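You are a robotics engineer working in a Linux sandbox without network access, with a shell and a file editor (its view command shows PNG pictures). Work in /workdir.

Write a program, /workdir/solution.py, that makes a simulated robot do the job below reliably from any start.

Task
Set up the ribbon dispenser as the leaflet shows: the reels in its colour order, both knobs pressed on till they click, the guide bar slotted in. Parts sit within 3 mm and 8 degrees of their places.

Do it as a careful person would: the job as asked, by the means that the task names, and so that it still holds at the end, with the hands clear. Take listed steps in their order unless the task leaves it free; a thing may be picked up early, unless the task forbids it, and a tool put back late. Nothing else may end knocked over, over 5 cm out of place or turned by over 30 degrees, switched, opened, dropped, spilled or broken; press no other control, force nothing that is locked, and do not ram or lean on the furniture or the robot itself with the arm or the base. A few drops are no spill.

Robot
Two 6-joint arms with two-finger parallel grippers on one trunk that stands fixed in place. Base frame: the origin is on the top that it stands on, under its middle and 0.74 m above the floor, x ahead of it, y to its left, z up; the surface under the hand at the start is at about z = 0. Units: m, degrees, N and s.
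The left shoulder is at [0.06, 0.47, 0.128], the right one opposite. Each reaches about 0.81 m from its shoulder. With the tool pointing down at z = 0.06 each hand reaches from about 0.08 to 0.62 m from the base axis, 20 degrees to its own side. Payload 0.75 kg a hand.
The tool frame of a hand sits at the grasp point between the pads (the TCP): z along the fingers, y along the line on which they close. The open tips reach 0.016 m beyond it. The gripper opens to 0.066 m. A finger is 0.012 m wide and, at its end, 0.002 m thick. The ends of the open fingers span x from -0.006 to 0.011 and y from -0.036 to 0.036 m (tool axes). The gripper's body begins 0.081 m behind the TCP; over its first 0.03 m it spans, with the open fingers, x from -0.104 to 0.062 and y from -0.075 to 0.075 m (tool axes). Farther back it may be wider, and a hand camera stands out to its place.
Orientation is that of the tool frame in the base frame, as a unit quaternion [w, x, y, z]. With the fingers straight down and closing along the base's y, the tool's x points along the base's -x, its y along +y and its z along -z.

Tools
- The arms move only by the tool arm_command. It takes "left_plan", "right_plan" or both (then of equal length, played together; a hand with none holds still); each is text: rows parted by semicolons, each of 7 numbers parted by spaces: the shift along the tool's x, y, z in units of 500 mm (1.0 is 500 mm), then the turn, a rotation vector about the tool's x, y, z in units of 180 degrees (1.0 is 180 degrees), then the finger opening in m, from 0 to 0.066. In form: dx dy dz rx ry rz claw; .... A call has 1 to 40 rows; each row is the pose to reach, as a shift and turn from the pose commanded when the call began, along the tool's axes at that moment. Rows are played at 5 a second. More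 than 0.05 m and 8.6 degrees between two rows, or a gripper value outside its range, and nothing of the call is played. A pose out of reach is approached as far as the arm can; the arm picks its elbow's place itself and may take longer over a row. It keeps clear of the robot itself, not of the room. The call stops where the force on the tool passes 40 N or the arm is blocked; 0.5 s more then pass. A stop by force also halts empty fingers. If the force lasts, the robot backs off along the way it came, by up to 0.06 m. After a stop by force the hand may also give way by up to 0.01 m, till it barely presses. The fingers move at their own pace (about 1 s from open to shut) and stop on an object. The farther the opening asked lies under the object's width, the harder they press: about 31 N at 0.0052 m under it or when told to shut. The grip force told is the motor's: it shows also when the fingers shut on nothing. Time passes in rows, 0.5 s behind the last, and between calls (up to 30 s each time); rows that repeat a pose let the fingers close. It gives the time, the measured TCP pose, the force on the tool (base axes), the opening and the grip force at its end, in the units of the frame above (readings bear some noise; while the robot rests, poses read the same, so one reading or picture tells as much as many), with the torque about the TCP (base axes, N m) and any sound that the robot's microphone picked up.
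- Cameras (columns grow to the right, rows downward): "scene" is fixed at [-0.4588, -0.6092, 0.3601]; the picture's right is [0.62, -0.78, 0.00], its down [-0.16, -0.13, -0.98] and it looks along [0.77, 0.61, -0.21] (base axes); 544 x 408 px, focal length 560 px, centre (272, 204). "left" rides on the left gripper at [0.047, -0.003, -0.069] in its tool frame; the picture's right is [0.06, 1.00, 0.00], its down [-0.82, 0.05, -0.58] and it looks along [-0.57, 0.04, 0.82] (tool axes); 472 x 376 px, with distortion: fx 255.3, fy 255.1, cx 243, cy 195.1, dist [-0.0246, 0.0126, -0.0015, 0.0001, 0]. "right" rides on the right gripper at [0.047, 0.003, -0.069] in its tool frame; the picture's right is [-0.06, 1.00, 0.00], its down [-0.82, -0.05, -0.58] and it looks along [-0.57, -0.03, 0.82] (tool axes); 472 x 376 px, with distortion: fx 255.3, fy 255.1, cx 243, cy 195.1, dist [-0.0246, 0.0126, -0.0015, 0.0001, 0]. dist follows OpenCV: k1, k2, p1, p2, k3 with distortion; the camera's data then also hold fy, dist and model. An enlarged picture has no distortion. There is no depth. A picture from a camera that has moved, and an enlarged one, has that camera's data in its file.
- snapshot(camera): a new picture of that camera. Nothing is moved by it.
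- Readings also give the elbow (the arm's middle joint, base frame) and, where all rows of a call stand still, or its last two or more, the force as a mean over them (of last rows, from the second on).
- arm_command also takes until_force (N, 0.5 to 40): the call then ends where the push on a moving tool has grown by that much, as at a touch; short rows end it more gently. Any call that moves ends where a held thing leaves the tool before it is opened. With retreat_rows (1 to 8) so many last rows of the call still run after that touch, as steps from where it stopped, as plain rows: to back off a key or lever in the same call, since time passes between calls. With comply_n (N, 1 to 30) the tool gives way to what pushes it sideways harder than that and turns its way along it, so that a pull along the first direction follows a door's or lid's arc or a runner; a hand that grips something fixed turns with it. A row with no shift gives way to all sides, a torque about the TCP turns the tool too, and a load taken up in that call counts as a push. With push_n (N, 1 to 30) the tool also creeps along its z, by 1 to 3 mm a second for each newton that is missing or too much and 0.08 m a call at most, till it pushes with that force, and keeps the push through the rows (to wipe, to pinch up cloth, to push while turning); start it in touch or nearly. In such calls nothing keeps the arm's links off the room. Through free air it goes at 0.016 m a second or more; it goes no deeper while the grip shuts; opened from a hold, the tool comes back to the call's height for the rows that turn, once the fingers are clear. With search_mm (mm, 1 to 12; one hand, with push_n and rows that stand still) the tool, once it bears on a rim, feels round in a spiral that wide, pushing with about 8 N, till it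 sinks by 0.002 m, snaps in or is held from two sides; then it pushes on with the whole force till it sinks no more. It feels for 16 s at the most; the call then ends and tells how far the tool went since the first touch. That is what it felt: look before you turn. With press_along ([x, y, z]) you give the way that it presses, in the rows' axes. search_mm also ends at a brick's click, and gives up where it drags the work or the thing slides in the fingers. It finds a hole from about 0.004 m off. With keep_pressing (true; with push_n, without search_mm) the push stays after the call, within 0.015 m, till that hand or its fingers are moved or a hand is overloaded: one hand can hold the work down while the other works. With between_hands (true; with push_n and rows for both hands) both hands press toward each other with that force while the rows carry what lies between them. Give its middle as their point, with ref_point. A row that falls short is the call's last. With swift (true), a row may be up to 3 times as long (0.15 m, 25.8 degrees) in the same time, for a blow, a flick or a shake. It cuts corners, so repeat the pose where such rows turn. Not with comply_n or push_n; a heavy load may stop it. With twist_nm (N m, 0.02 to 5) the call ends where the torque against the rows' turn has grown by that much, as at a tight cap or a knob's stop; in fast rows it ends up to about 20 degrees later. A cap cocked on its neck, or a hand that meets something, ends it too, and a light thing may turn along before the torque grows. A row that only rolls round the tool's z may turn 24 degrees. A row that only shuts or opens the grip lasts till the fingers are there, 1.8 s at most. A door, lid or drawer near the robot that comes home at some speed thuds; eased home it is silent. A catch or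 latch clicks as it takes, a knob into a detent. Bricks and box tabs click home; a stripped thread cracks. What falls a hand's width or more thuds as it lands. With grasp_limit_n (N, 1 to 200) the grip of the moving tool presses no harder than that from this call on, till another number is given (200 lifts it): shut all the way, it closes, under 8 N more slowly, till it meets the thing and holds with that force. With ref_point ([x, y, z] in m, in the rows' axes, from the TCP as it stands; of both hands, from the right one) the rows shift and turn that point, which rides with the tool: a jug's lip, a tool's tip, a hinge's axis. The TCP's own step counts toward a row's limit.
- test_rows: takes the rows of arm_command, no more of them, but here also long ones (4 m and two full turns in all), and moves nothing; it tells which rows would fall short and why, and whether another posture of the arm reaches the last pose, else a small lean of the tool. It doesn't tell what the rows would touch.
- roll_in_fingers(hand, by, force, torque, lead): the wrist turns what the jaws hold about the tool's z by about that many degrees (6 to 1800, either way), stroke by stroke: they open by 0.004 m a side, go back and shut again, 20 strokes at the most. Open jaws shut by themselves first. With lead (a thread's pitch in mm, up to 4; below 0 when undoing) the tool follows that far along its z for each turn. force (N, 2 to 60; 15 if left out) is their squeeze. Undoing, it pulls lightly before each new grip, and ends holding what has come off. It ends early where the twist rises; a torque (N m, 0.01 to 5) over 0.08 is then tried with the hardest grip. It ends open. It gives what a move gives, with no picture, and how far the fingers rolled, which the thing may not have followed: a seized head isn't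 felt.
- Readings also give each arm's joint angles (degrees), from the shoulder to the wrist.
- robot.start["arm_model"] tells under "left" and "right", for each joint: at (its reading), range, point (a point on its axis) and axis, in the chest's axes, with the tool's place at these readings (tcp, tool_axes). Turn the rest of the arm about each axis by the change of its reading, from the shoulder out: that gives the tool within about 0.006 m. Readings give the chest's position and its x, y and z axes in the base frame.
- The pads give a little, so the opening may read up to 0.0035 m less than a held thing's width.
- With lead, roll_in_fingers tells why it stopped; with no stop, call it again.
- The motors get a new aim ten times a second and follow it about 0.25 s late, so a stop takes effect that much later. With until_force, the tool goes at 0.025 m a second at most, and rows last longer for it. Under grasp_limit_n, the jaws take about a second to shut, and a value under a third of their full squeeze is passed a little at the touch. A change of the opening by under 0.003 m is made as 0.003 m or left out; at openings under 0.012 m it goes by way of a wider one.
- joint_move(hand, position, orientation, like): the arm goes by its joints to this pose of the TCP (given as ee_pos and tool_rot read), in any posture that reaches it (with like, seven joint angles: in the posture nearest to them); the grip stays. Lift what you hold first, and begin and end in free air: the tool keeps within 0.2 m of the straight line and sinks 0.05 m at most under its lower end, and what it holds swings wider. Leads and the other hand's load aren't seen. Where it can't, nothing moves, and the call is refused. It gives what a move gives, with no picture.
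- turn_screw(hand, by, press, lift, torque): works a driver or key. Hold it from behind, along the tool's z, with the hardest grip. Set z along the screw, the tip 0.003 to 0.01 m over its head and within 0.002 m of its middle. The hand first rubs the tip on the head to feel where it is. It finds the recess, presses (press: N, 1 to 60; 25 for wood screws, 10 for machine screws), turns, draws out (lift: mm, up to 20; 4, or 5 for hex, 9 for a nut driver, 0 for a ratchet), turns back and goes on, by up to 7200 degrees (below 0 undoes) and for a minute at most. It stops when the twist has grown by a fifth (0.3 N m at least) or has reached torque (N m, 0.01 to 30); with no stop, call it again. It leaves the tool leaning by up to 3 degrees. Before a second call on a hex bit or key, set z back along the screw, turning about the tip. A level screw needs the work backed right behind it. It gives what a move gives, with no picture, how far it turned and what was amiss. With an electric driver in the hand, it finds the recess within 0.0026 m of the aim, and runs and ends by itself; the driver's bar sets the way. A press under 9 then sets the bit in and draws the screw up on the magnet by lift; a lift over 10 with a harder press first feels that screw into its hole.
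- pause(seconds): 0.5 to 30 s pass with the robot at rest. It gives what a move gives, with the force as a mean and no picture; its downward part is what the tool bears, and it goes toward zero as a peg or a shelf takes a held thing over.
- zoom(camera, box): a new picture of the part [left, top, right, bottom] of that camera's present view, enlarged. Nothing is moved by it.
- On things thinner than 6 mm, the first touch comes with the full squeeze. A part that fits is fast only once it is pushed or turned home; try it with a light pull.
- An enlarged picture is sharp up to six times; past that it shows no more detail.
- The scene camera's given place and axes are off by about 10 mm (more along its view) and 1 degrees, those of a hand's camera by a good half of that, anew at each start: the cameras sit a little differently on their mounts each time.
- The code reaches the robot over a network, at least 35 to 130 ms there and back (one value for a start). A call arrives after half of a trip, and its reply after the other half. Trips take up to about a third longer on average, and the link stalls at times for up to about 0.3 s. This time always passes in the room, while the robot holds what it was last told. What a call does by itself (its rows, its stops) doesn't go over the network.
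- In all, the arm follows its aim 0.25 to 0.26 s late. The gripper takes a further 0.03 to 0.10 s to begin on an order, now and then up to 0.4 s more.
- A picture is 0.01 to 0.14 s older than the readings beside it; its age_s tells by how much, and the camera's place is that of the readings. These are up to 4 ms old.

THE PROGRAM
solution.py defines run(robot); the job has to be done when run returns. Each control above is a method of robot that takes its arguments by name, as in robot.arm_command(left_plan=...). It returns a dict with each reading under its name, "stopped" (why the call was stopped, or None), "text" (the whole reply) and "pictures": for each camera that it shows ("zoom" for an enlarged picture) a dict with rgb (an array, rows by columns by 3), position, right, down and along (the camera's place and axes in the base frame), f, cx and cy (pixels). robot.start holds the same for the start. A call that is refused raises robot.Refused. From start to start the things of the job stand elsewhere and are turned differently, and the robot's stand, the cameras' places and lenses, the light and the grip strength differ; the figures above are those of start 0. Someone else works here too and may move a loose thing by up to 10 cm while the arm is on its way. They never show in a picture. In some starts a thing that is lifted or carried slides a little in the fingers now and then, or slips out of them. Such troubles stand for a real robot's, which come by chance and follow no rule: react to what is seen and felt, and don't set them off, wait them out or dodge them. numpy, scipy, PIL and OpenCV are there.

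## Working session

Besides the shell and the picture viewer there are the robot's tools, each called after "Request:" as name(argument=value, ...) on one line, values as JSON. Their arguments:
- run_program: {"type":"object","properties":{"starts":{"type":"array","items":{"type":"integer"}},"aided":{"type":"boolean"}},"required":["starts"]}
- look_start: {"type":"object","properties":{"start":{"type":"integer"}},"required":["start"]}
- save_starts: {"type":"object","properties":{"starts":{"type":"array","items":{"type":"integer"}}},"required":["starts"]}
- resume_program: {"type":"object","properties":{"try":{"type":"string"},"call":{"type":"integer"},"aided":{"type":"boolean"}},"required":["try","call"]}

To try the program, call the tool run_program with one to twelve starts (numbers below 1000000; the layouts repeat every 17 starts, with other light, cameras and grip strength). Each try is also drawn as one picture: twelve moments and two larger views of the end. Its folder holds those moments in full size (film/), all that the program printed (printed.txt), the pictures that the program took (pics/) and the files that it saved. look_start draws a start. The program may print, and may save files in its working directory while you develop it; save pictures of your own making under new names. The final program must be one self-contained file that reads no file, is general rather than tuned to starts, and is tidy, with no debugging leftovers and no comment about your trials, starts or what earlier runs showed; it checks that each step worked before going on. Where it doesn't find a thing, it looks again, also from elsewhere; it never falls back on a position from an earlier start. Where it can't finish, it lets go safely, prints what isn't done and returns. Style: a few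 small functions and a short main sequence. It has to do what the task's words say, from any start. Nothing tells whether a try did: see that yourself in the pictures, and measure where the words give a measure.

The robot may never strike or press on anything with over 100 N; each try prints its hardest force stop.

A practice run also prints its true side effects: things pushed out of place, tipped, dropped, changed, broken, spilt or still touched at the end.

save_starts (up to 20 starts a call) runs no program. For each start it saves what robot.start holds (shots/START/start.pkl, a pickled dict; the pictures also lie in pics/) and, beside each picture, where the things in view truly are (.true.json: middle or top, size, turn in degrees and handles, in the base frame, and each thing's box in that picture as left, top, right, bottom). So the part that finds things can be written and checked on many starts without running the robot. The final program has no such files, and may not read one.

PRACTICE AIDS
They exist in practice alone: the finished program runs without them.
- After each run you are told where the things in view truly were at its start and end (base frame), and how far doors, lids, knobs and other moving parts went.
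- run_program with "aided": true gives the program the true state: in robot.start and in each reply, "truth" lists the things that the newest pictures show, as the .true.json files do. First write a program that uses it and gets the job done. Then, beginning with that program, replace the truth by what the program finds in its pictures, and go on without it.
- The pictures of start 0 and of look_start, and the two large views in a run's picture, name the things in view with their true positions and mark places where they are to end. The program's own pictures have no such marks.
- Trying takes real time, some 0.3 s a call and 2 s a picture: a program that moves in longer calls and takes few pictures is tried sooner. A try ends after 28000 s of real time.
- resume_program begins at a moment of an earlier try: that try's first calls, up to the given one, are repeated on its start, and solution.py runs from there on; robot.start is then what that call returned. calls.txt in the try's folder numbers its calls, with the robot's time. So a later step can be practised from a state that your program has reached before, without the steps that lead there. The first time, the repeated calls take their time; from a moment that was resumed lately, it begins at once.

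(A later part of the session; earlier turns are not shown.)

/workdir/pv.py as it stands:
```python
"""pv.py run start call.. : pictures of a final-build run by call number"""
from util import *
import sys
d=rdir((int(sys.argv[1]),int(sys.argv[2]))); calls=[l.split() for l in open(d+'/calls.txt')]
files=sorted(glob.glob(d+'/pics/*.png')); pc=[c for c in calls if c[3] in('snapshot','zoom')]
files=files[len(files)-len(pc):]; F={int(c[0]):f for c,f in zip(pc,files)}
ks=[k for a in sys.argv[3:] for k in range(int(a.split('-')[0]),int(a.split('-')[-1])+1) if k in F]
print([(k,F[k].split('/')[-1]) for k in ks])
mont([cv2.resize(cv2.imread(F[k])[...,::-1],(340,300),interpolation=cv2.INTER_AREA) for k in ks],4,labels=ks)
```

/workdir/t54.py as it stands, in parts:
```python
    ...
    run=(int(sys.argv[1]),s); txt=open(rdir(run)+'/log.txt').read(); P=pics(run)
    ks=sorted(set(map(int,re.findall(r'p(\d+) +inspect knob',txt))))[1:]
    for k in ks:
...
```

View /workdir/v/a.png

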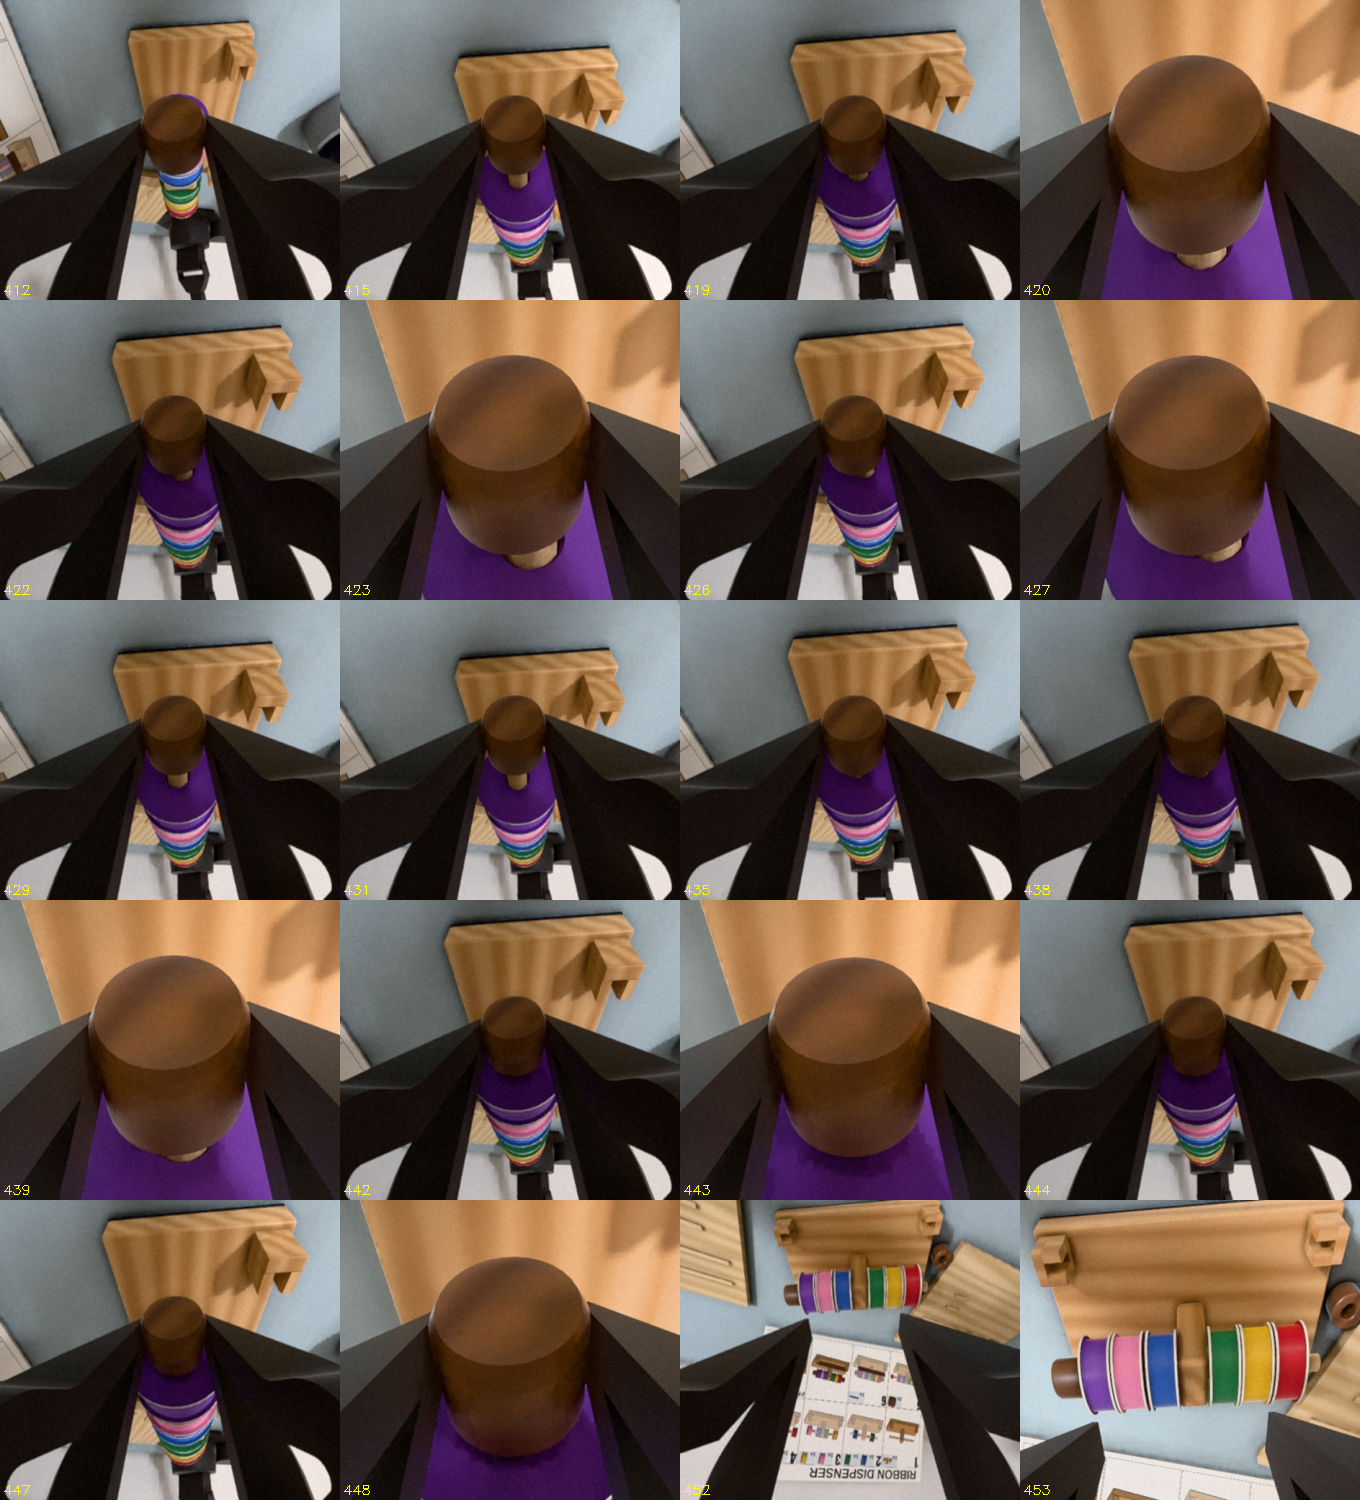

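```bash
cd /workdir && python3 pv.py 27 133 537-548 | head -c 300; cp v/a.png v/r133.png; sed -n '536,549p' runs/027_start133/calls.txt | cut -c1-60 | tr '\n' ';' | head -c 600; echo; python3 pv.py 27 139 205-219 | head -c 400; cp v/a.png v/r139.png; echo; python3 pv.py 27 136 528-551 | head -c 500; cp v/a.png v/r136.png
```

```text
[(537, '579_left.png'), (538, '580_zoom.png'), (540, '582_left.png'), (541, '583_zoom.png'), (543, '586_left.png'), (544, '587_zoom.png')]
536 650.0 s arm_command;537 650.1 s snapshot;538 650.2 s zoom;539 655.0 s arm_command;540 655.1 s snapshot;541 655.2 s zoom;542 662.4 s arm_command;543 662.5 s snapshot;544 662.6 s zoom;545 664.5 s arm_command;546 665.7 s arm_command;547 667.5 s arm_command;548 668.5 s arm_command;549 669.3 s joint_move;
[(205, '232_left.png'), (209, '236_left.png'), (210, '237_zoom.png'), (212, '239_left.png'), (213, '240_zoom.png'), (215, '243_left.png'), (216, '244_zoom.png')]

[(529, '573_left.png'), (533, '577_left.png'), (534, '578_zoom.png'), (537, '582_right.png'), (539, '584_right.png'), (541, '586_right.png'), (545, '590_right.png'), (549, '594_right.png')]
```

View /workdir/v/r133.png

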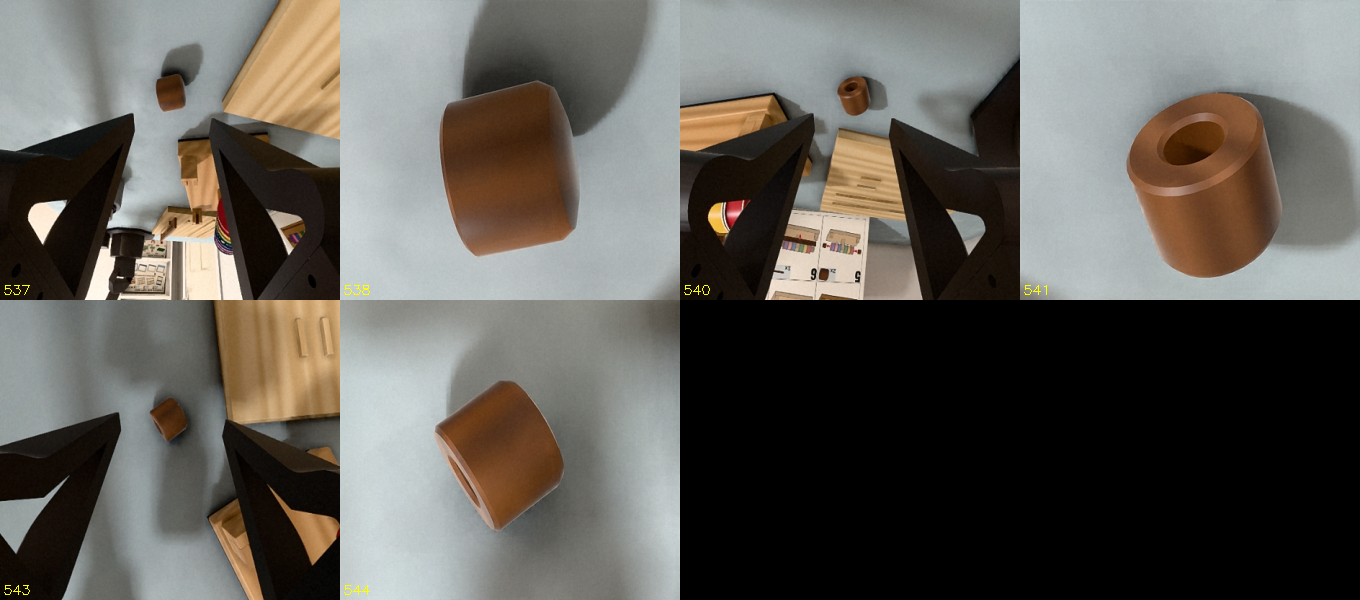

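View /workdir/v/r139.png

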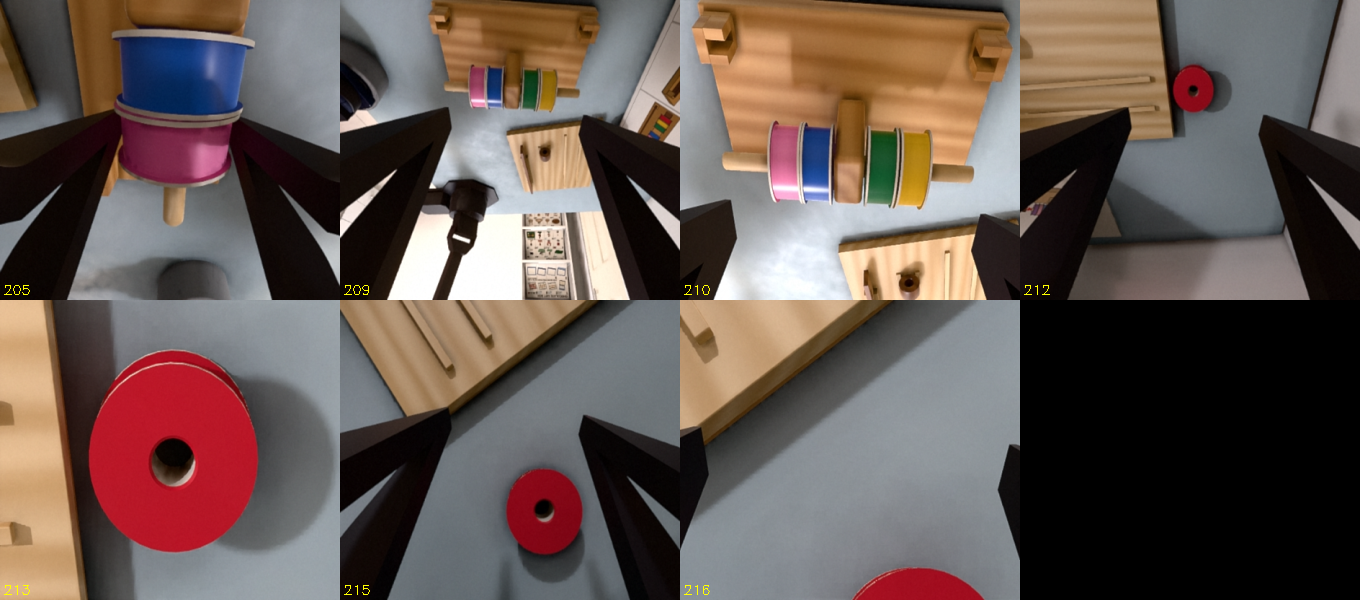

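View /workdir/v/r136.png

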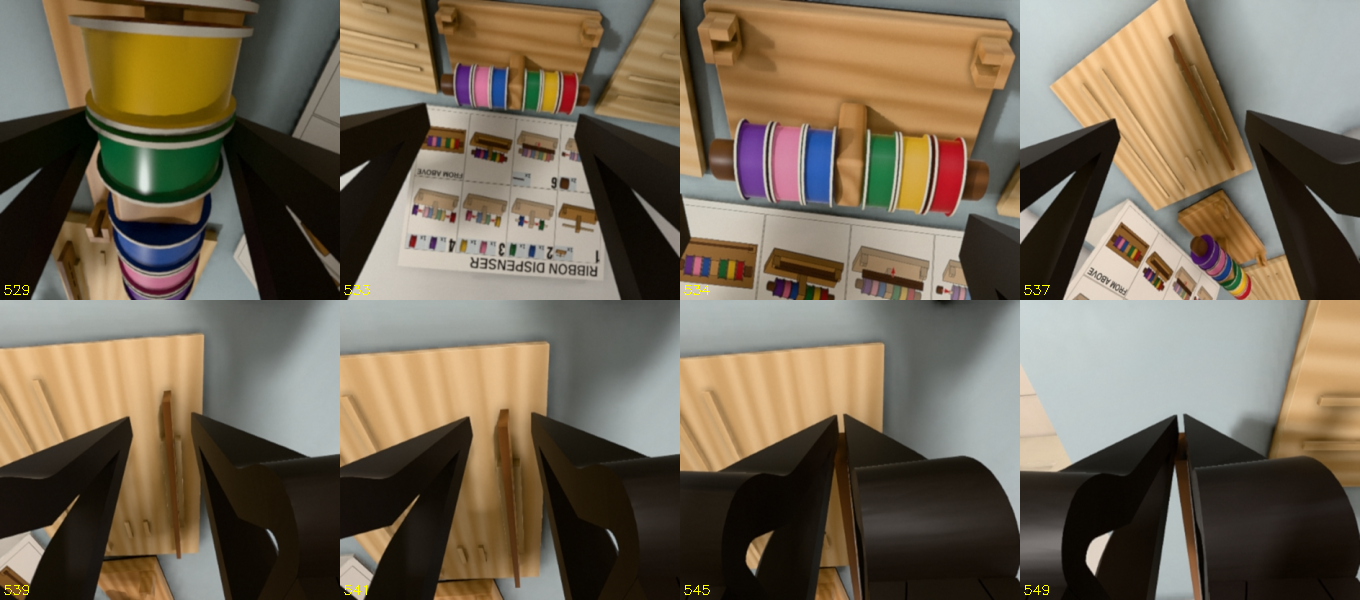

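```bash
cd /workdir; sed -n '536,620p' runs/027_start136/calls.txt | cut -c1-40 | tr '\n' ';' | head -c 2400; echo; python3 pv.py 27 136 545 549 554-600 | head -c 200
```

```text
536 703.5 s arm_command;537 703.7 s snapshot;538 706.5 s arm_command;539 706.7 s snapshot;540 708.3 s arm_command;541 708.4 s snapshot;542 710.0 s arm_command;543 711.2 s arm_command;544 713.1 s arm_command;545 713.3 s snapshot;546 714.6 s arm_command;547 716.1 s arm_command;548 720.1 s arm_command;549 720.3 s snapshot;550 721.7 s arm_command;551 723.6 s arm_command;552 724.5 s joint_move;553 725.5 s joint_move;554 728.0 s arm_command;555 730.5 s arm_command;556 730.6 s snapshot;557 730.8 s snapshot;558 732.9 s arm_command;559 733.1 s snapshot;560 733.2 s snapshot;561 737.0 s arm_command;562 737.1 s snapshot;563 737.2 s snapshot;564 739.1 s arm_command;565 739.3 s snapshot;566 739.5 s snapshot;567 741.1 s arm_command;568 741.3 s snapshot;569 741.5 s snapshot;570 746.6 s arm_command;571 750.5 s arm_command;572 750.7 s snapshot;573 750.8 s zoom;574 756.9 s arm_command;575 759.2 s arm_command;576 759.5 s snapshot;577 762.0 s arm_command;578 762.2 s snapshot;579 763.7 s arm_command;580 763.9 s snapshot;581 765.4 s arm_command;582 767.1 s arm_command;583 768.5 s arm_command;584 770.4 s arm_command;585 770.6 s snapshot;586 775.4 s arm_command;587 775.6 s snapshot;588 777.6 s arm_command;589 777.8 s snapshot;590 779.0 s arm_command;591 780.1 s arm_command;592 780.3 s snapshot;593 781.7 s arm_command;594 781.9 s snapshot;595 783.2 s arm_command;596 784.3 s arm_command;597 784.4 s snapshot;598 785.7 s arm_command;599 785.8 s snapshot;600 787.1 s arm_command;601 788.2 s arm_command;602 788.3 s snapshot;603 790.2 s arm_command;604 791.9 s arm_command;605 796.5 s arm_command;606 799.0 s arm_command;607 802.3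 s arm_command;608 802.4 s snapshot;609 807.3 s arm_command;610 809.0 s arm_command;611 810.2 s arm_command;612 812.1 s arm_command;613 816.0 s arm_command;614 816.2 s snapshot;615 816.4 s zoom;616 819.8 s arm_command;617 821.1 s arm_command;618 822.1 s joint_move;619 823.0 s joint_move;620 827.7 s arm_command;
[(545, '590_right.png'), (549, '594_right.png'), (556, '601_left.png'), (557, '602_right.png'), (559, '604_left.png'), (560, '605_right.png'), (562, '607_left.png'), (563, '608_right.png'), (565, '611
```

View /workdir/v/a.png

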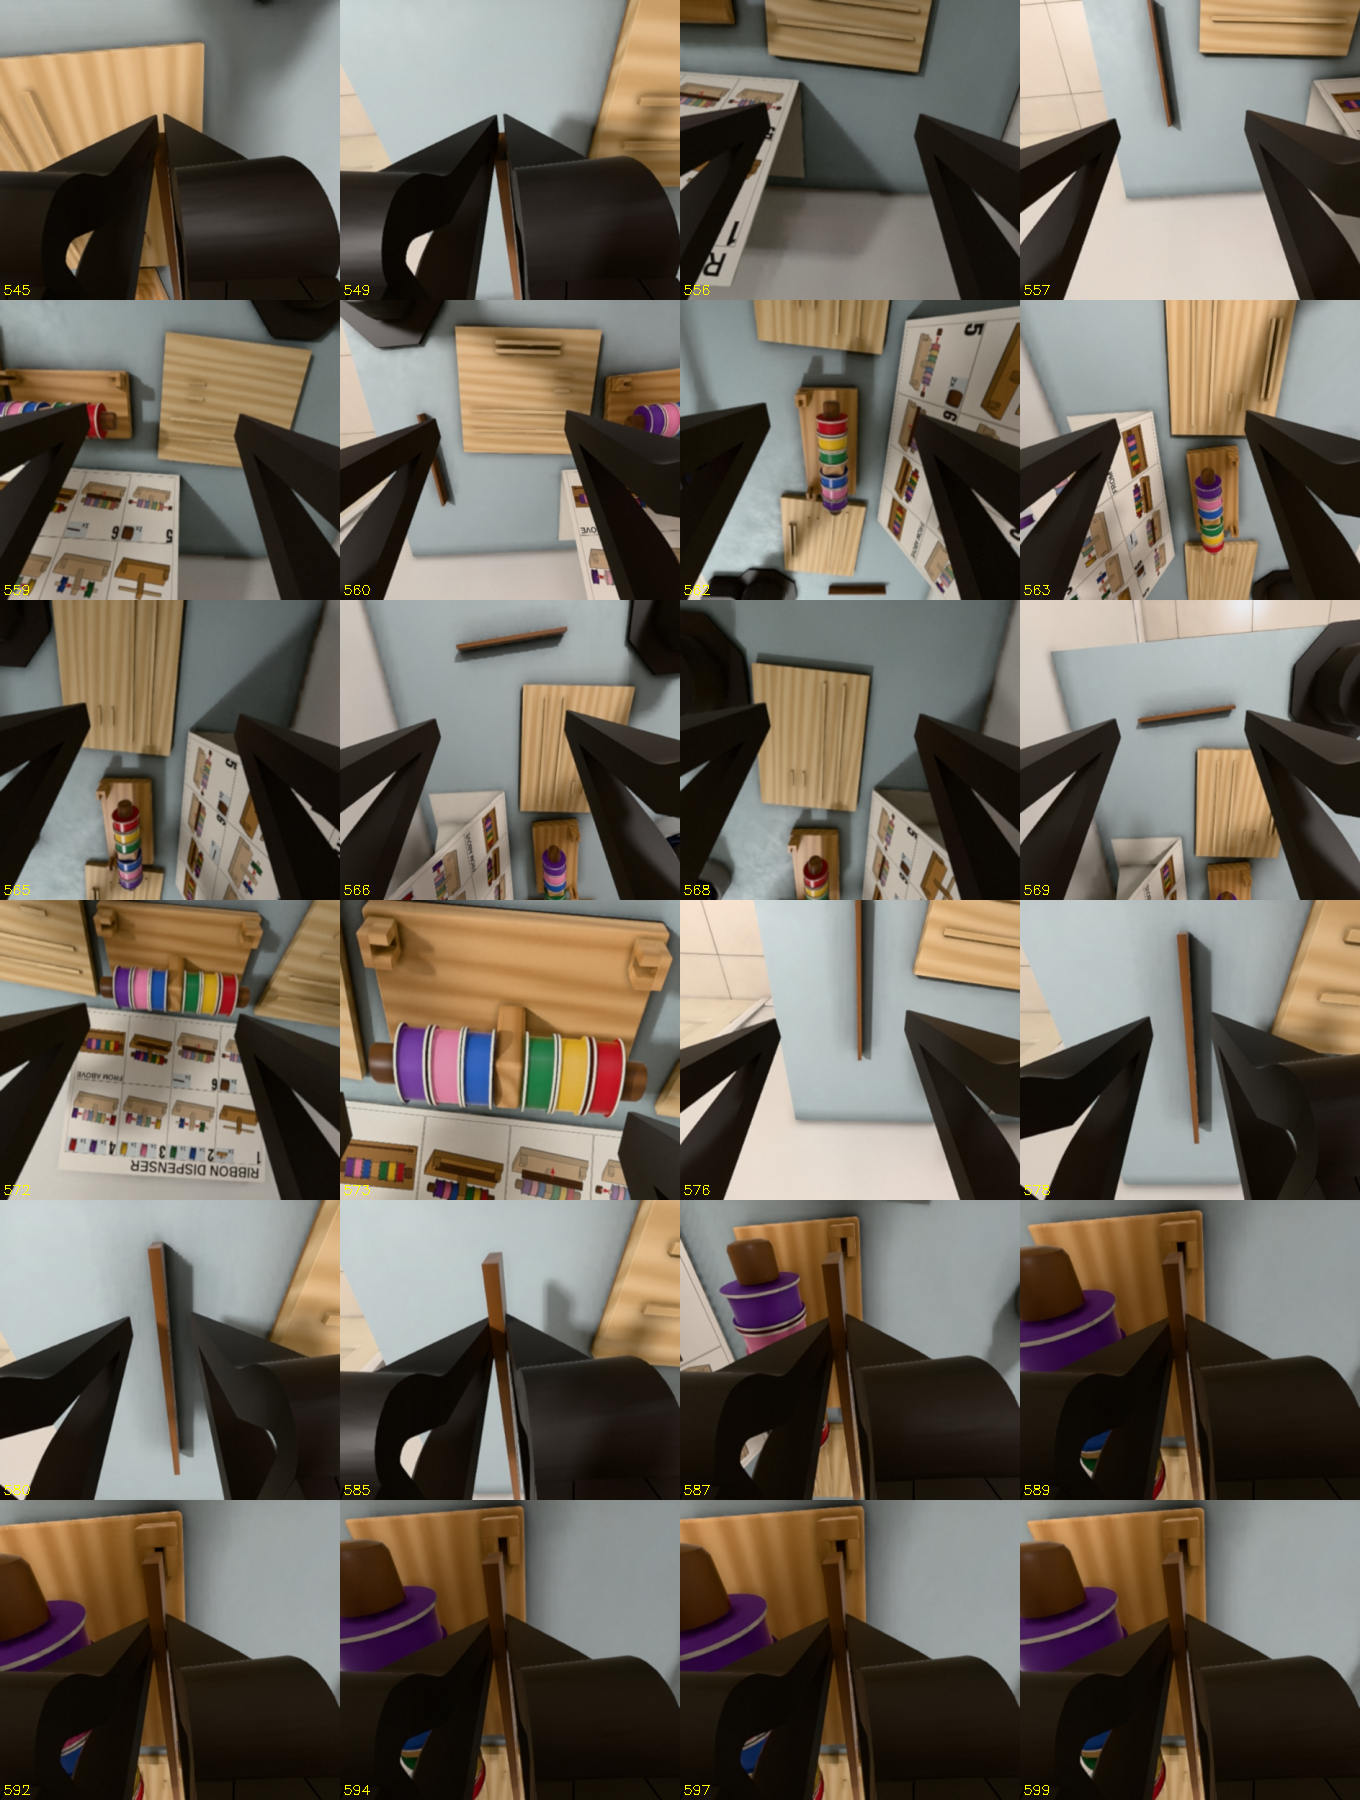

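```bash
cd /workdir && cat src/e_arm.py | sed -n 1,149p; grep -n "ROD_END\|KNOB_X" src/c_shapes.py | head; grep -n "HOLE\b\|^KNOB\|def knob" src/c_shapes.py | head; sed -n '/def off_seat/,/def shift_stand/p' src/f_cell.py | head -50; grep -n "on_rod(knob" old/src_026/g_see.py
```

```text
# ---------------------------------------------------------------- driving an arm

OPEN = 0.066
SAG = np.radians([0.5, 0.162, 0.16, 0.7, 0.5, 0])
FLEX = np.radians([0, -0.02, 0, -0.3, -0.3, 0])
FRICTION, FRICTION_BY_LOAD = np.radians([[0.32, 0.21, 0.25, 0.12, 0.1, 0.3], [0, 0.07, 0.07, 0, 0, 0]])


class Arm:
    """One soft arm. Its angles and poses are the true ones: the readings with the errors found for them."""

    def __init__(self, robot, side, things):
        self.robot, self.side, self.things = robot, side, things
        self.shoulder = np.add(robot.start['chest position'], robot.start['arm_model'][side]['point'][1])
        self.errors, self.leads, self.gains = np.zeros(6), np.zeros((3, 6)), np.ones(3)
        self.heading, self.push, self.claw, self.held, self.in_hand = np.zeros(6, int), 0 * X, OPEN, None, None
        self.note(robot.start)
        picture = robot.start['pictures'][side]
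        mount = inv(chain(self.shoulder, self.read)[0]) @ camera_of(picture)
        roots = Thing('fingers', fingers(self.width, 29, 39, grown=0.2), T=inv(mount))
        views, tips = [View(picture, mount, [roots])], Thing('fingers', fingers(self.width, 0, 38), black)
        _, T = best_of(fit(views, tips, pose(off), spread(5, 0.5)) for off in product((-0.005, 0.005), repeat=3))
        self.mount = inv(fit(views, tips, pose(T[:3, 3]), spread(1, 0.5))[1]) @ mount
        self.first_mount, self.aim, self.clicks = self.mount, self.read, 0

    def note(self, reply):
        R = Rotation.from_quat(np.roll(reply[self.side + '_tool_rot'], -1)).as_matrix()
        self.read = joints_for(self.shoulder, pose(reply[self.side + '_ee_pos'], R))
        self.width = reply[self.side + '_gripper_width']

    def true(self, read):
        return read + self.errors + FLEX * own_load(read)

    @property
    def q(self):
        return self.true(self.read)

    @property
    def tool(self):
        return chain(self.shoulder, self.q)[0]

    def take_over(self):
        """Give the arm a known aim, a little above where it is."""
        aim = np.clip(self.read + np.radians([0, -4, 0, 0, 2, 0]), LOWEST, HIGHEST)
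        T = chain(self.shoulder, aim)[0]
        quaternion = np.roll(Rotation.from_matrix(T[:3, :3]).as_quat(), 1)
        self.note(self.robot.joint_move(hand=self.side, position=T[:3, 3].tolist(), orientation=quaternion.tolist()))
        self.aim = aim

    def aims(self, path):
        """What to command so that the joints follow the path in spite of their sag and friction."""
        here, aims = self.q, []
        for q in path:
            load, moving = own_load(q) - self.push @ jacobian(q)[:3], np.abs(q - here) > 0.05 * DEG
            self.heading = np.where(moving, np.sign(q - here), self.heading if aims else 0).astype(int)
            here = np.where(moving, q, here)
            lead = self.heading * (FRICTION + FRICTION_BY_LOAD * np.abs(load)) + self.leads[self.heading, range(6)]
            aims.append(np.clip(q - self.errors - (SAG + FLEX) * load + lead, LOWEST - 2 * DEG, HIGHEST + 2 * DEG))
        return aims

    def plan(self, aims):
        start = inv(chain(self.shoulder, self.aim)[0])
        steps = [start @ chain(self.shoulder, aim)[0] for aim in aims]
        rows = [(*step[:3, 3] / 0.5, *rotvec(step[:3, :3]) / np.pi, self.claw) for step in steps]
        return '; '.join(' '.join(f'{number:.6f}' for number in row) for row in rows)

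    def line(self, T, pace=0.012):
        """Joint angles along the straight way to the pose T."""
        start = self.tool
        step = gap(start, T)
        count = int(max(length(step[:3]) / pace, length(step[3:]) / (4 * DEG))) + 1
        return [joints_for(self.shoulder, nudged(start, step * (i + 1) / count)) for i in range(count)]

    def reach(self, T, within=np.inf, pace=0.012):
        """Go straight to the pose T. Where that misses by more than so many mm, come again with a run-up."""
        path = self.line(T, pace)
        run_up = joints_for(self.shoulder, nudged(T, 0.008 * unit((self.tool - T)[:3, 3])))
        for _ in range(4):
            play({self: path})
            miss = length((self.tool - T)[:3, 3]) / MM
            if miss > within + 8:
                raise Trouble(f'something is in the way of the {self.side} hand')
            if within < np.inf:
                self.leads[self.heading, range(6)] += 0.4 * (path[-1] - self.q) * np.abs(self.heading)
                self.leads = np.clip(self.leads, -0.5 * DEG, 0.5 * DEG)
                log('    miss', ((self.tool - T)[:3, 3] / MM).round(1), self.heading)  # dev
            if miss < within:
                break
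            path = [run_up, run_up, (run_up + path[-1]) / 2, path[-1]]

    def grip(self, opening):
        self.claw = opening
        command({self: [self.aim] * 2})

    def look(self):
        picture = self.robot.snapshot(camera=self.side)['pictures'][self.side]
        if self.held:
            self.held.pose = self.tool @ self.in_hand
        masks = [Thing('finger', [mask], T=inv(self.mount) @ pose(side * self.width / 2 * Y))
                 for side, mask in FINGER_MASKS.items()]
        view = View(picture, self.tool @ self.mount, masks, self.things, self.gains)
        view.arm, view.read = self, self.read
        return view

    def zoom(self, view, point, radius):
        """The present view of what lies around a point, enlarged if that is small in it."""
        half = view.focal[0] * radius / length(point - view.eye)
        if half > 105:
            return view
        middle = np.clip(view.project(point), half, view.size - half)
        reply = self.robot.zoom(camera=self.side, box=np.r_[middle - half, middle + half].astype(int).tolist())
        return View(reply['pictures']['zoom'], view.camera, view.masks, self.things, self.gains)

    def balls(self, q, opening=None):
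        """Balls (x, y, z, radius) that cover the hand and the forearm at the joint angles q."""
        T, places, _ = chain(self.shoulder, q)
        apart = np.outer(np.sign(FINGER_BALLS[:, 1]), [0, (opening or self.width) / 2, 0, 0])
        hand = np.vstack([FINGER_BALLS + apart, HAND_BALLS])
        forearm = np.linspace([*places[2], 0.048], [*places[3], 0.042], 7)
        return np.vstack([np.c_[apply(T, hand[:, :3]), hand[:, 3]], forearm])


def rows_needed(a, b):
    """How many rows the way between two sets of joint angles takes at the least."""
    step = gap(chain(0 * X, a)[0], chain(0 * X, b)[0])
    return max(length(step[:3]) / 0.048, length(step[3:]) / (8.3 * DEG))


def play(paths):
    """Move each arm along its path of joint angles, all in step."""
    arms, count = list(paths), max(map(len, paths.values())) + 1
    rows = [np.array([arm.aim for arm in arms])]
    for row in np.stack([arm.aims(path + path[-1:] * (count - len(path))) for arm, path in paths.items()], 1):
        rows += list(np.linspace(rows[-1], row, int(max(map(rows_needed, rows[-1], row))) + 2)[1:])
    for first in range(1, len(rows), 20):
        command(dict(zip(arms, np.stack(rows[first:first + 20], 1))))


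def command(batch):
    first = next(iter(batch))
    reply = first.robot.arm_command(**{arm.side + '_plan': arm.plan(aims) for arm, aims in batch.items()})
    first.clicks += str(reply.get('heard')).count('snap')
    for arm, aims in batch.items():
        arm.note(reply)
        arm.aim = arm.read if reply['stopped'] else aims[-1]
    if reply['stopped']:
        raise Trouble(reply['stopped'])
34:ROD_Y, ROD_Z, ROD_END, POST, REEL_PITCH, KNOB_X = 15.0, 84.5, 96.3, 10.5, 23.5, 94.5
38:         lathe([(-ROD_END, 5), (1 - ROD_END, 6), (ROD_END - 1, 6), (ROD_END, 5)], ROD_Y, ROD_Z, tone=0.5)]
45:KNOB = [lathe([(-11.4, 9.3), (-10.2, 12.55), (-7.65, 14), (10.4, 14), (11.4, 13)]),
47:HOLE = [lathe([(11.3, 7.3), (11.4, 7.3)], tone=0.5)]
    def off_seat(self, part, T=None):
        """How far a part is, or would be at T, from its seat at its worse end: mm still to go, and mm aside."""
        seen = inv(self.stand.pose) @ (part.pose if T is None else T)
        ends = part.balls[[0, -1], :3]
        miss = (apply(part.seat, ends) - apply(seen, ends * np.sign(seen[0, 0] * part.seat[0, 0]))) / MM
        return max(miss @ part.way, key=abs), length(np.cross(miss, part.way)).max()

    def engaged(self, part):
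        """Whether a part is on the rod or in the slots."""
        left, aside = (0, np.inf) if part.pose is None or part.seat is None else self.off_seat(part)
        return aside < max(9, part.width / 2 / MM) and -8 < left < part.depth - 4

    def seated(self, part, margin=1.0):
        return self.engaged(part) and all(np.abs(self.off_seat(part)) < np.add([part.slack, 2], margin))

    def shift_stand(self, T):
381:        on_rod(knob, end, KNOB_X, 3)
```

```bash
cd /workdir && for d in runs/02[34]_*; do echo -n "$(basename $d): "; grep "inspect knob" $d/log.txt | head -3 | sed -E 's/ +/ /g; s/inspect knob//' | tr '\n' '|'; echo; done | cut -c1-200 | head -30; python3 pv.py 27 133 392 395 398 452 453 456 457 460 | head -c 300
```

```text
023_start78:  589s c481 p256  0.79 [1.4 0.7]| 635s c526 p280  0.83 [1.2 0.6]| 635s c526 p280  0.71 [1.3 0.4]|
023_start79:  576s c430 p205  0.93 [0.4 0.3]| 639s c494 p241  0.82 [1.2 0.7]| 639s c494 p241  0.67 [1.3 0.7]|
023_start80:  491s c409 p224  0.79 [1.3 0.4]| 548s c459 p252  0.80 [1.3 0.5]| 548s c459 p252  0.71 [1.1 0.6]|
023_start81:  470s c378 p197  0.71 [1.3 0.6]| 508s c419 p221  0.74 [1.2 0.6]| 508s c419 p221  0.61 [1.9 1.1]|
023_start82:  570s c431 p218  0.73 [1.3 0.5]| 624s c486 p250  0.70 [1.7 1.1]| 624s c486 p250  0.66 [1.3 0.5]|
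023_start83:  506s c353 p167  0.96 [1.5 0.8]| 576s c419 p205  0.96 [1.3 0.5]| 576s c419 p205  0.96 [1.3 0.4]|
023_start84:  631s c455 p229  0.88 [1.3 0.4]| 684s c502 p255  0.85 [1.6 0.4]| 684s c502 p255  0.72 [1.1 0.4]|
023_start85:  541s c384 p182  0.77 [1.1 0.8]| 582s c424 p205  0.97 [1.3 0.7]| 582s c424 p205  0.69 [1.2 0.7]|
023_start86:  524s c393 p190  0.75 [1.2 0.1]| 562s c433 p214  0.73 [1.4 0.4]| 562s c433 p214  0.76 [1.2 0.5]|
023_start89:  643s c434 p211  0.64 [1.5 0.6]| 684s c474 p235  0.65 [1.8 0.9]| 684s c474 p235  0.81 [1.1 1.1]|
024_start101:  601s c463 p234  0.87 [1.2 0.5]| 646s c506 p258  0.85 [1.3 0.6]| 646s c506 p258  0.74 [1.2 0.4]|
024_start103:  503s c411 p210  0.74 [1. 0.4]| 546s c455 p236  0.78 [1.1 0.9]| 546s c455 p236  0.79 [1.4 0.3]|
024_start106:  570s c435 p214  0.47 [1.2 0.4]| 604s c475 p238  0.46 [1.2 0.4]| 604s c475 p238  0.69 [0.8 0.8]|
024_start87:  498s c411 p215  0.71 [1.1 0.1]| 538s c451 p239  0.62 [1.3 0.9]| 538s c451 p239  0.94 [1.2 0.6]|
024_start88:  716s c609 p322  0.91 [2.8 0.5]| 763s c654 p348  0.91 [2.8 0.4]| 763s c654 p348  0.86 [2.2 0.2]|
024_start90:  578s c505 p266  0.62 [1.1 0.2]| 627s c552 p292  0.63 [1.3 0.5]| 627s c552 p292  0.69 [1.1 0.1]|
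024_start91:  469s c379 p186  0.82 [1. 0.1]| 522s c429 p214  0.81 [1.1 0. ]| 522s c429 p214  0.69 [1.6 0.3]|
024_start97:  488s c437 p234  0.79 [1.2 0.3]| 530s c480 p258  0.79 [1.2 0.4]| 530s c480 p258  0.80 [1.9 0.7]|
024_start98:  445s c374 p191  0.70 [1.3 0.7]| 484s c422 p219  0.78 [1.3 0.6]| 484s c422 p219  0.66 [1.7 0.6]|
024_start99:  460s c419 p237  0.67 [1.4 0.6]| 499s c467 p265  0.58 [1.2 0.3]| 499s c467 p265  0.80 [1.2 0.5]|
[(392, '429_zoom.png'), (395, '432_right.png'), (398, '435_right.png'), (452, '491_right.png'), (453, '492_zoom.png'), (456, '495_right.png'), (457, '496_zoom.png'), (460, '499_right.png')]
```

View /workdir/v/a.png

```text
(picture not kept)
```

```bash
cd /workdir; cat util.py | head -50; sed -n 1,75p src/b_view.py; sed -n '/^class Cell/,/def off_seat/p' src/f_cell.py | head -50
```

```text
import os; os.environ["OPENBLAS_NUM_THREADS"]="1"; os.environ["OMP_NUM_THREADS"]="1"
import pickle, numpy as np, cv2, glob
np.set_printoptions(precision=4, suppress=True, linewidth=170)
def rdir(run):
    if isinstance(run,tuple): return '/workdir/runs/%03d_start%d' % run
    return sorted(glob.glob('/workdir/runs/%03d_*' % run))[0]
import functools
@functools.lru_cache(6)
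def load(run):
    out=[]
    with open(rdir(run)+'/log.pkl','rb') as f:
        while True:
            try: out.append(pickle.load(f))
            except Exception: break
    return out
def pics(run):
    out=[]; last=None; tag=None
    for n,kw,r in load(run):
        if n=='note':
            if kw=='tag': tag=r
            continue
        if 'left_ee_pos' in r: last=r
        for c,p in r.get('pictures',{}).items():
            p=dict(p); p['cam']=kw.get('camera',c); p['zoom']=c=='zoom'; p['read']=last; p['truth']=r.get('truth'); p['tag']=tag; out.append(p)
    return out
def mont(ims, cols, sc=1.0, out='/workdir/v/a.png', labels=None):
    ims=[cv2.resize(np.ascontiguousarray(i),None,fx=sc,fy=sc,interpolation=cv2.INTER_AREA if sc<1 else cv2.INTER_CUBIC) for i in ims]
    H=max(i.shape[0] for i in ims); W=max(i.shape[1] for i in ims)
    M=np.zeros(((len(ims)+cols-1)//cols*H,cols*W,3),np.uint8)
    for k,i in enumerate(ims):
        r,c=divmod(k,cols)
        M[r*H:r*H+i.shape[0],c*W:c*W+i.shape[1]]=i if i.ndim==3 else i[...,None]
        cv2.putText(M,str(labels[k] if labels is not None else k),(c*W+3,r*H+H-6),0,0.45,(255,255,0),1)
    cv2.imwrite(out,M[...,::-1])


# ---------------------------------------------------------------- fitting shapes to pictures

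OPPONENTS = np.array([[0.33, 1.5, 0], [0.33, -1.5, 1.2], [0.33, 0, -1.2]], np.float32)


def camera_of(picture):
    return pose(picture['position'], turn(rotvec(np.c_[picture['right'], picture['down'], picture['along']])))


class View:
    """A picture and its camera. masks are things that ride with the camera, things those that stand around."""

    def __init__(self, picture, camera, masks, things=(), gains=1.0):
        self.camera, self.masks, self.things, self.arm, self.read = camera, masks, things, None, None
        self.focal = np.array([picture['f'], picture.get('fy', picture['f'])])
        self.centre = np.array([picture['cx'], picture['cy']]) - 0.5
        self.dist = np.array(picture.get('dist', np.zeros(5)), float)
        self.rgb = cv2.GaussianBlur((picture['rgb'] * gains).astype(np.float32), (0, 0), 0.6)
        self.size, self.toned = np.array(self.rgb.shape[1::-1]), {}

    @property
    def eye(self):
        return self.camera[:3, 3]

    def tone(self, tone):
        if tone not in self.toned:
            self.toned[tone] = tone(self.rgb).astype(np.float32)
        return self.toned[tone]

    def project(self, points):
        p = apply(inv(self.camera), points)
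        x, y = (np.clip(p[..., i] / np.maximum(p[..., 2], 1e-4), -2, 2) for i in (0, 1))
        k1, k2, p1, p2, k3 = self.dist
        r2 = np.minimum(x * x + y * y, 2)
        k = 1 + r2 * (k1 + r2 * (k2 + r2 * k3)) + 2 * p1 * y + 2 * p2 * x
        return np.stack([x * k + p2 * r2, y * k + p1 * r2], -1) * self.focal + self.centre

    def shows(self, points, but=None):
        pixels = self.project(points)
        seen = ((pixels > 3) & (pixels < self.size - 4)).all(-1)
        for mask in self.masks:
            seen[seen] = ~mask.hides(0 * X, apply(inv(self.camera), points[seen]))
        for thing in self.things:
            if thing.tone and thing.pose is not None and thing is not but:
                seen[seen] = ~thing.hides(self.eye, points[seen])
        return seen


def sample(image, pixels):
    return cv2.remap(image, pixels.astype(np.float32), None, cv2.INTER_LINEAR, borderMode=cv2.BORDER_REPLICATE)


def outline(view, thing, T, count=500):
    """Visible edge points of a thing at pose T, their normals in the picture and the step in tone there."""
    eye = apply(inv(T), view.eye)
    ends = np.vstack([solid.edges(eye) for solid in thing.solids])
    run = np.r_[0, np.cumsum(length(np.diff(unit(ends - eye), axis=1)[:, 0]))]
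    at = np.interp(np.arange(0, run[-1], 1 / view.focal[0]), run, np.arange(len(run)))
    along = np.diff(ends, axis=1)[at.astype(int), 0]
    points = ends[at.astype(int), 0] + along * (at % 1)[:, None]
    keep = np.nonzero(view.shows(apply(T, points), thing))[0]
    keep = keep[::len(keep) // count + 1]
    points, along, rays = points[keep], unit(along[keep]), points[keep] - eye
    across = unit(np.cross(rays, along)) * 0.4 * MM
    depths, tones = np.stack([s.hit(eye, np.vstack([rays, rays + across, rays - across])) for s in thing.solids], 1)
    tones = np.take_along_axis(tones, depths.argmin(0)[None], 0).reshape(3, -1)
    keep = depths.min(0)[:len(rays)] > 1 - 0.3 * MM / length(rays)
    here, ahead, aside = (view.project(apply(T, points + d)) for d in (0, along * MM, across))
    normals = unit(ahead - here)[:, ::-1] * [1, -1]
    normals *= np.sign(((aside - here) * normals).sum(1, keepdims=True))
    return apply(T, points[keep]), normals[keep], (tones[1] - tones[2])[keep]


class Cell:
    """The two arms and all that is known to stand around them."""

    def __init__(self, robot):
        self.walls, self.stand = Thing('walls', WALLS, T=pose((0.7, 0.58, 0))), Thing('stand', STAND, wood)
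        self.leaflet = Thing('leaflet', LEAFLET, wood, [LEAFLET_HULL])
        self.table = Thing('table', TABLE, T=pose())
        self.unseen = Thing('unseen space', [box((420, 700), (-290, 390), (0, 270))], T=pose())
        pitches, rolls = range(-90, 90, 10), range(0, 360, 10)
        self.reels = [Part(name + ' reel', REEL, tone, REEL_HULL, [(2, 0), (9, 0)], pitches, rolls, (0, 180))
                      for name, tone in COLOURS.items()]
        self.knobs = [Part('knob', KNOB, brown, KNOB[0], [(10, 0)], pitches, rolls, [0]) for _ in range(2)]
        self.bar = Part('guide bar', BAR, brown, BAR[0], [(12.5, -70), (15, -35), (15, 0), (15, 35), (15, 70)],
                        range(-40, 50, 10), [0], (0, 180))
        self.things = [self.table, Thing('trunk', TRUNK, T=pose()), self.walls, self.leaflet,
                       *self.parts, self.stand, self.unseen]
        self.arms = [Arm(robot, side, self.things) for side in ('left', 'right')]

    @property
    def parts(self):
        return [*self.reels, *self.knobs, self.bar]

    def other(self, arm):
        return self.arms[arm is self.arms[0]]

    def short_of_seat(self, part, distance):
        """The pose at which a part has so many mm still to go."""
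        return self.stand.pose @ nudged(part.seat, -part.way * distance * MM)

    def seat_poses(self, part):
        """Where a part belongs, and where it is offered up before it goes there."""
        return [self.short_of_seat(part, distance) for distance in (0, part.depth + 10)]

    def off_seat(self, part, T=None):
```

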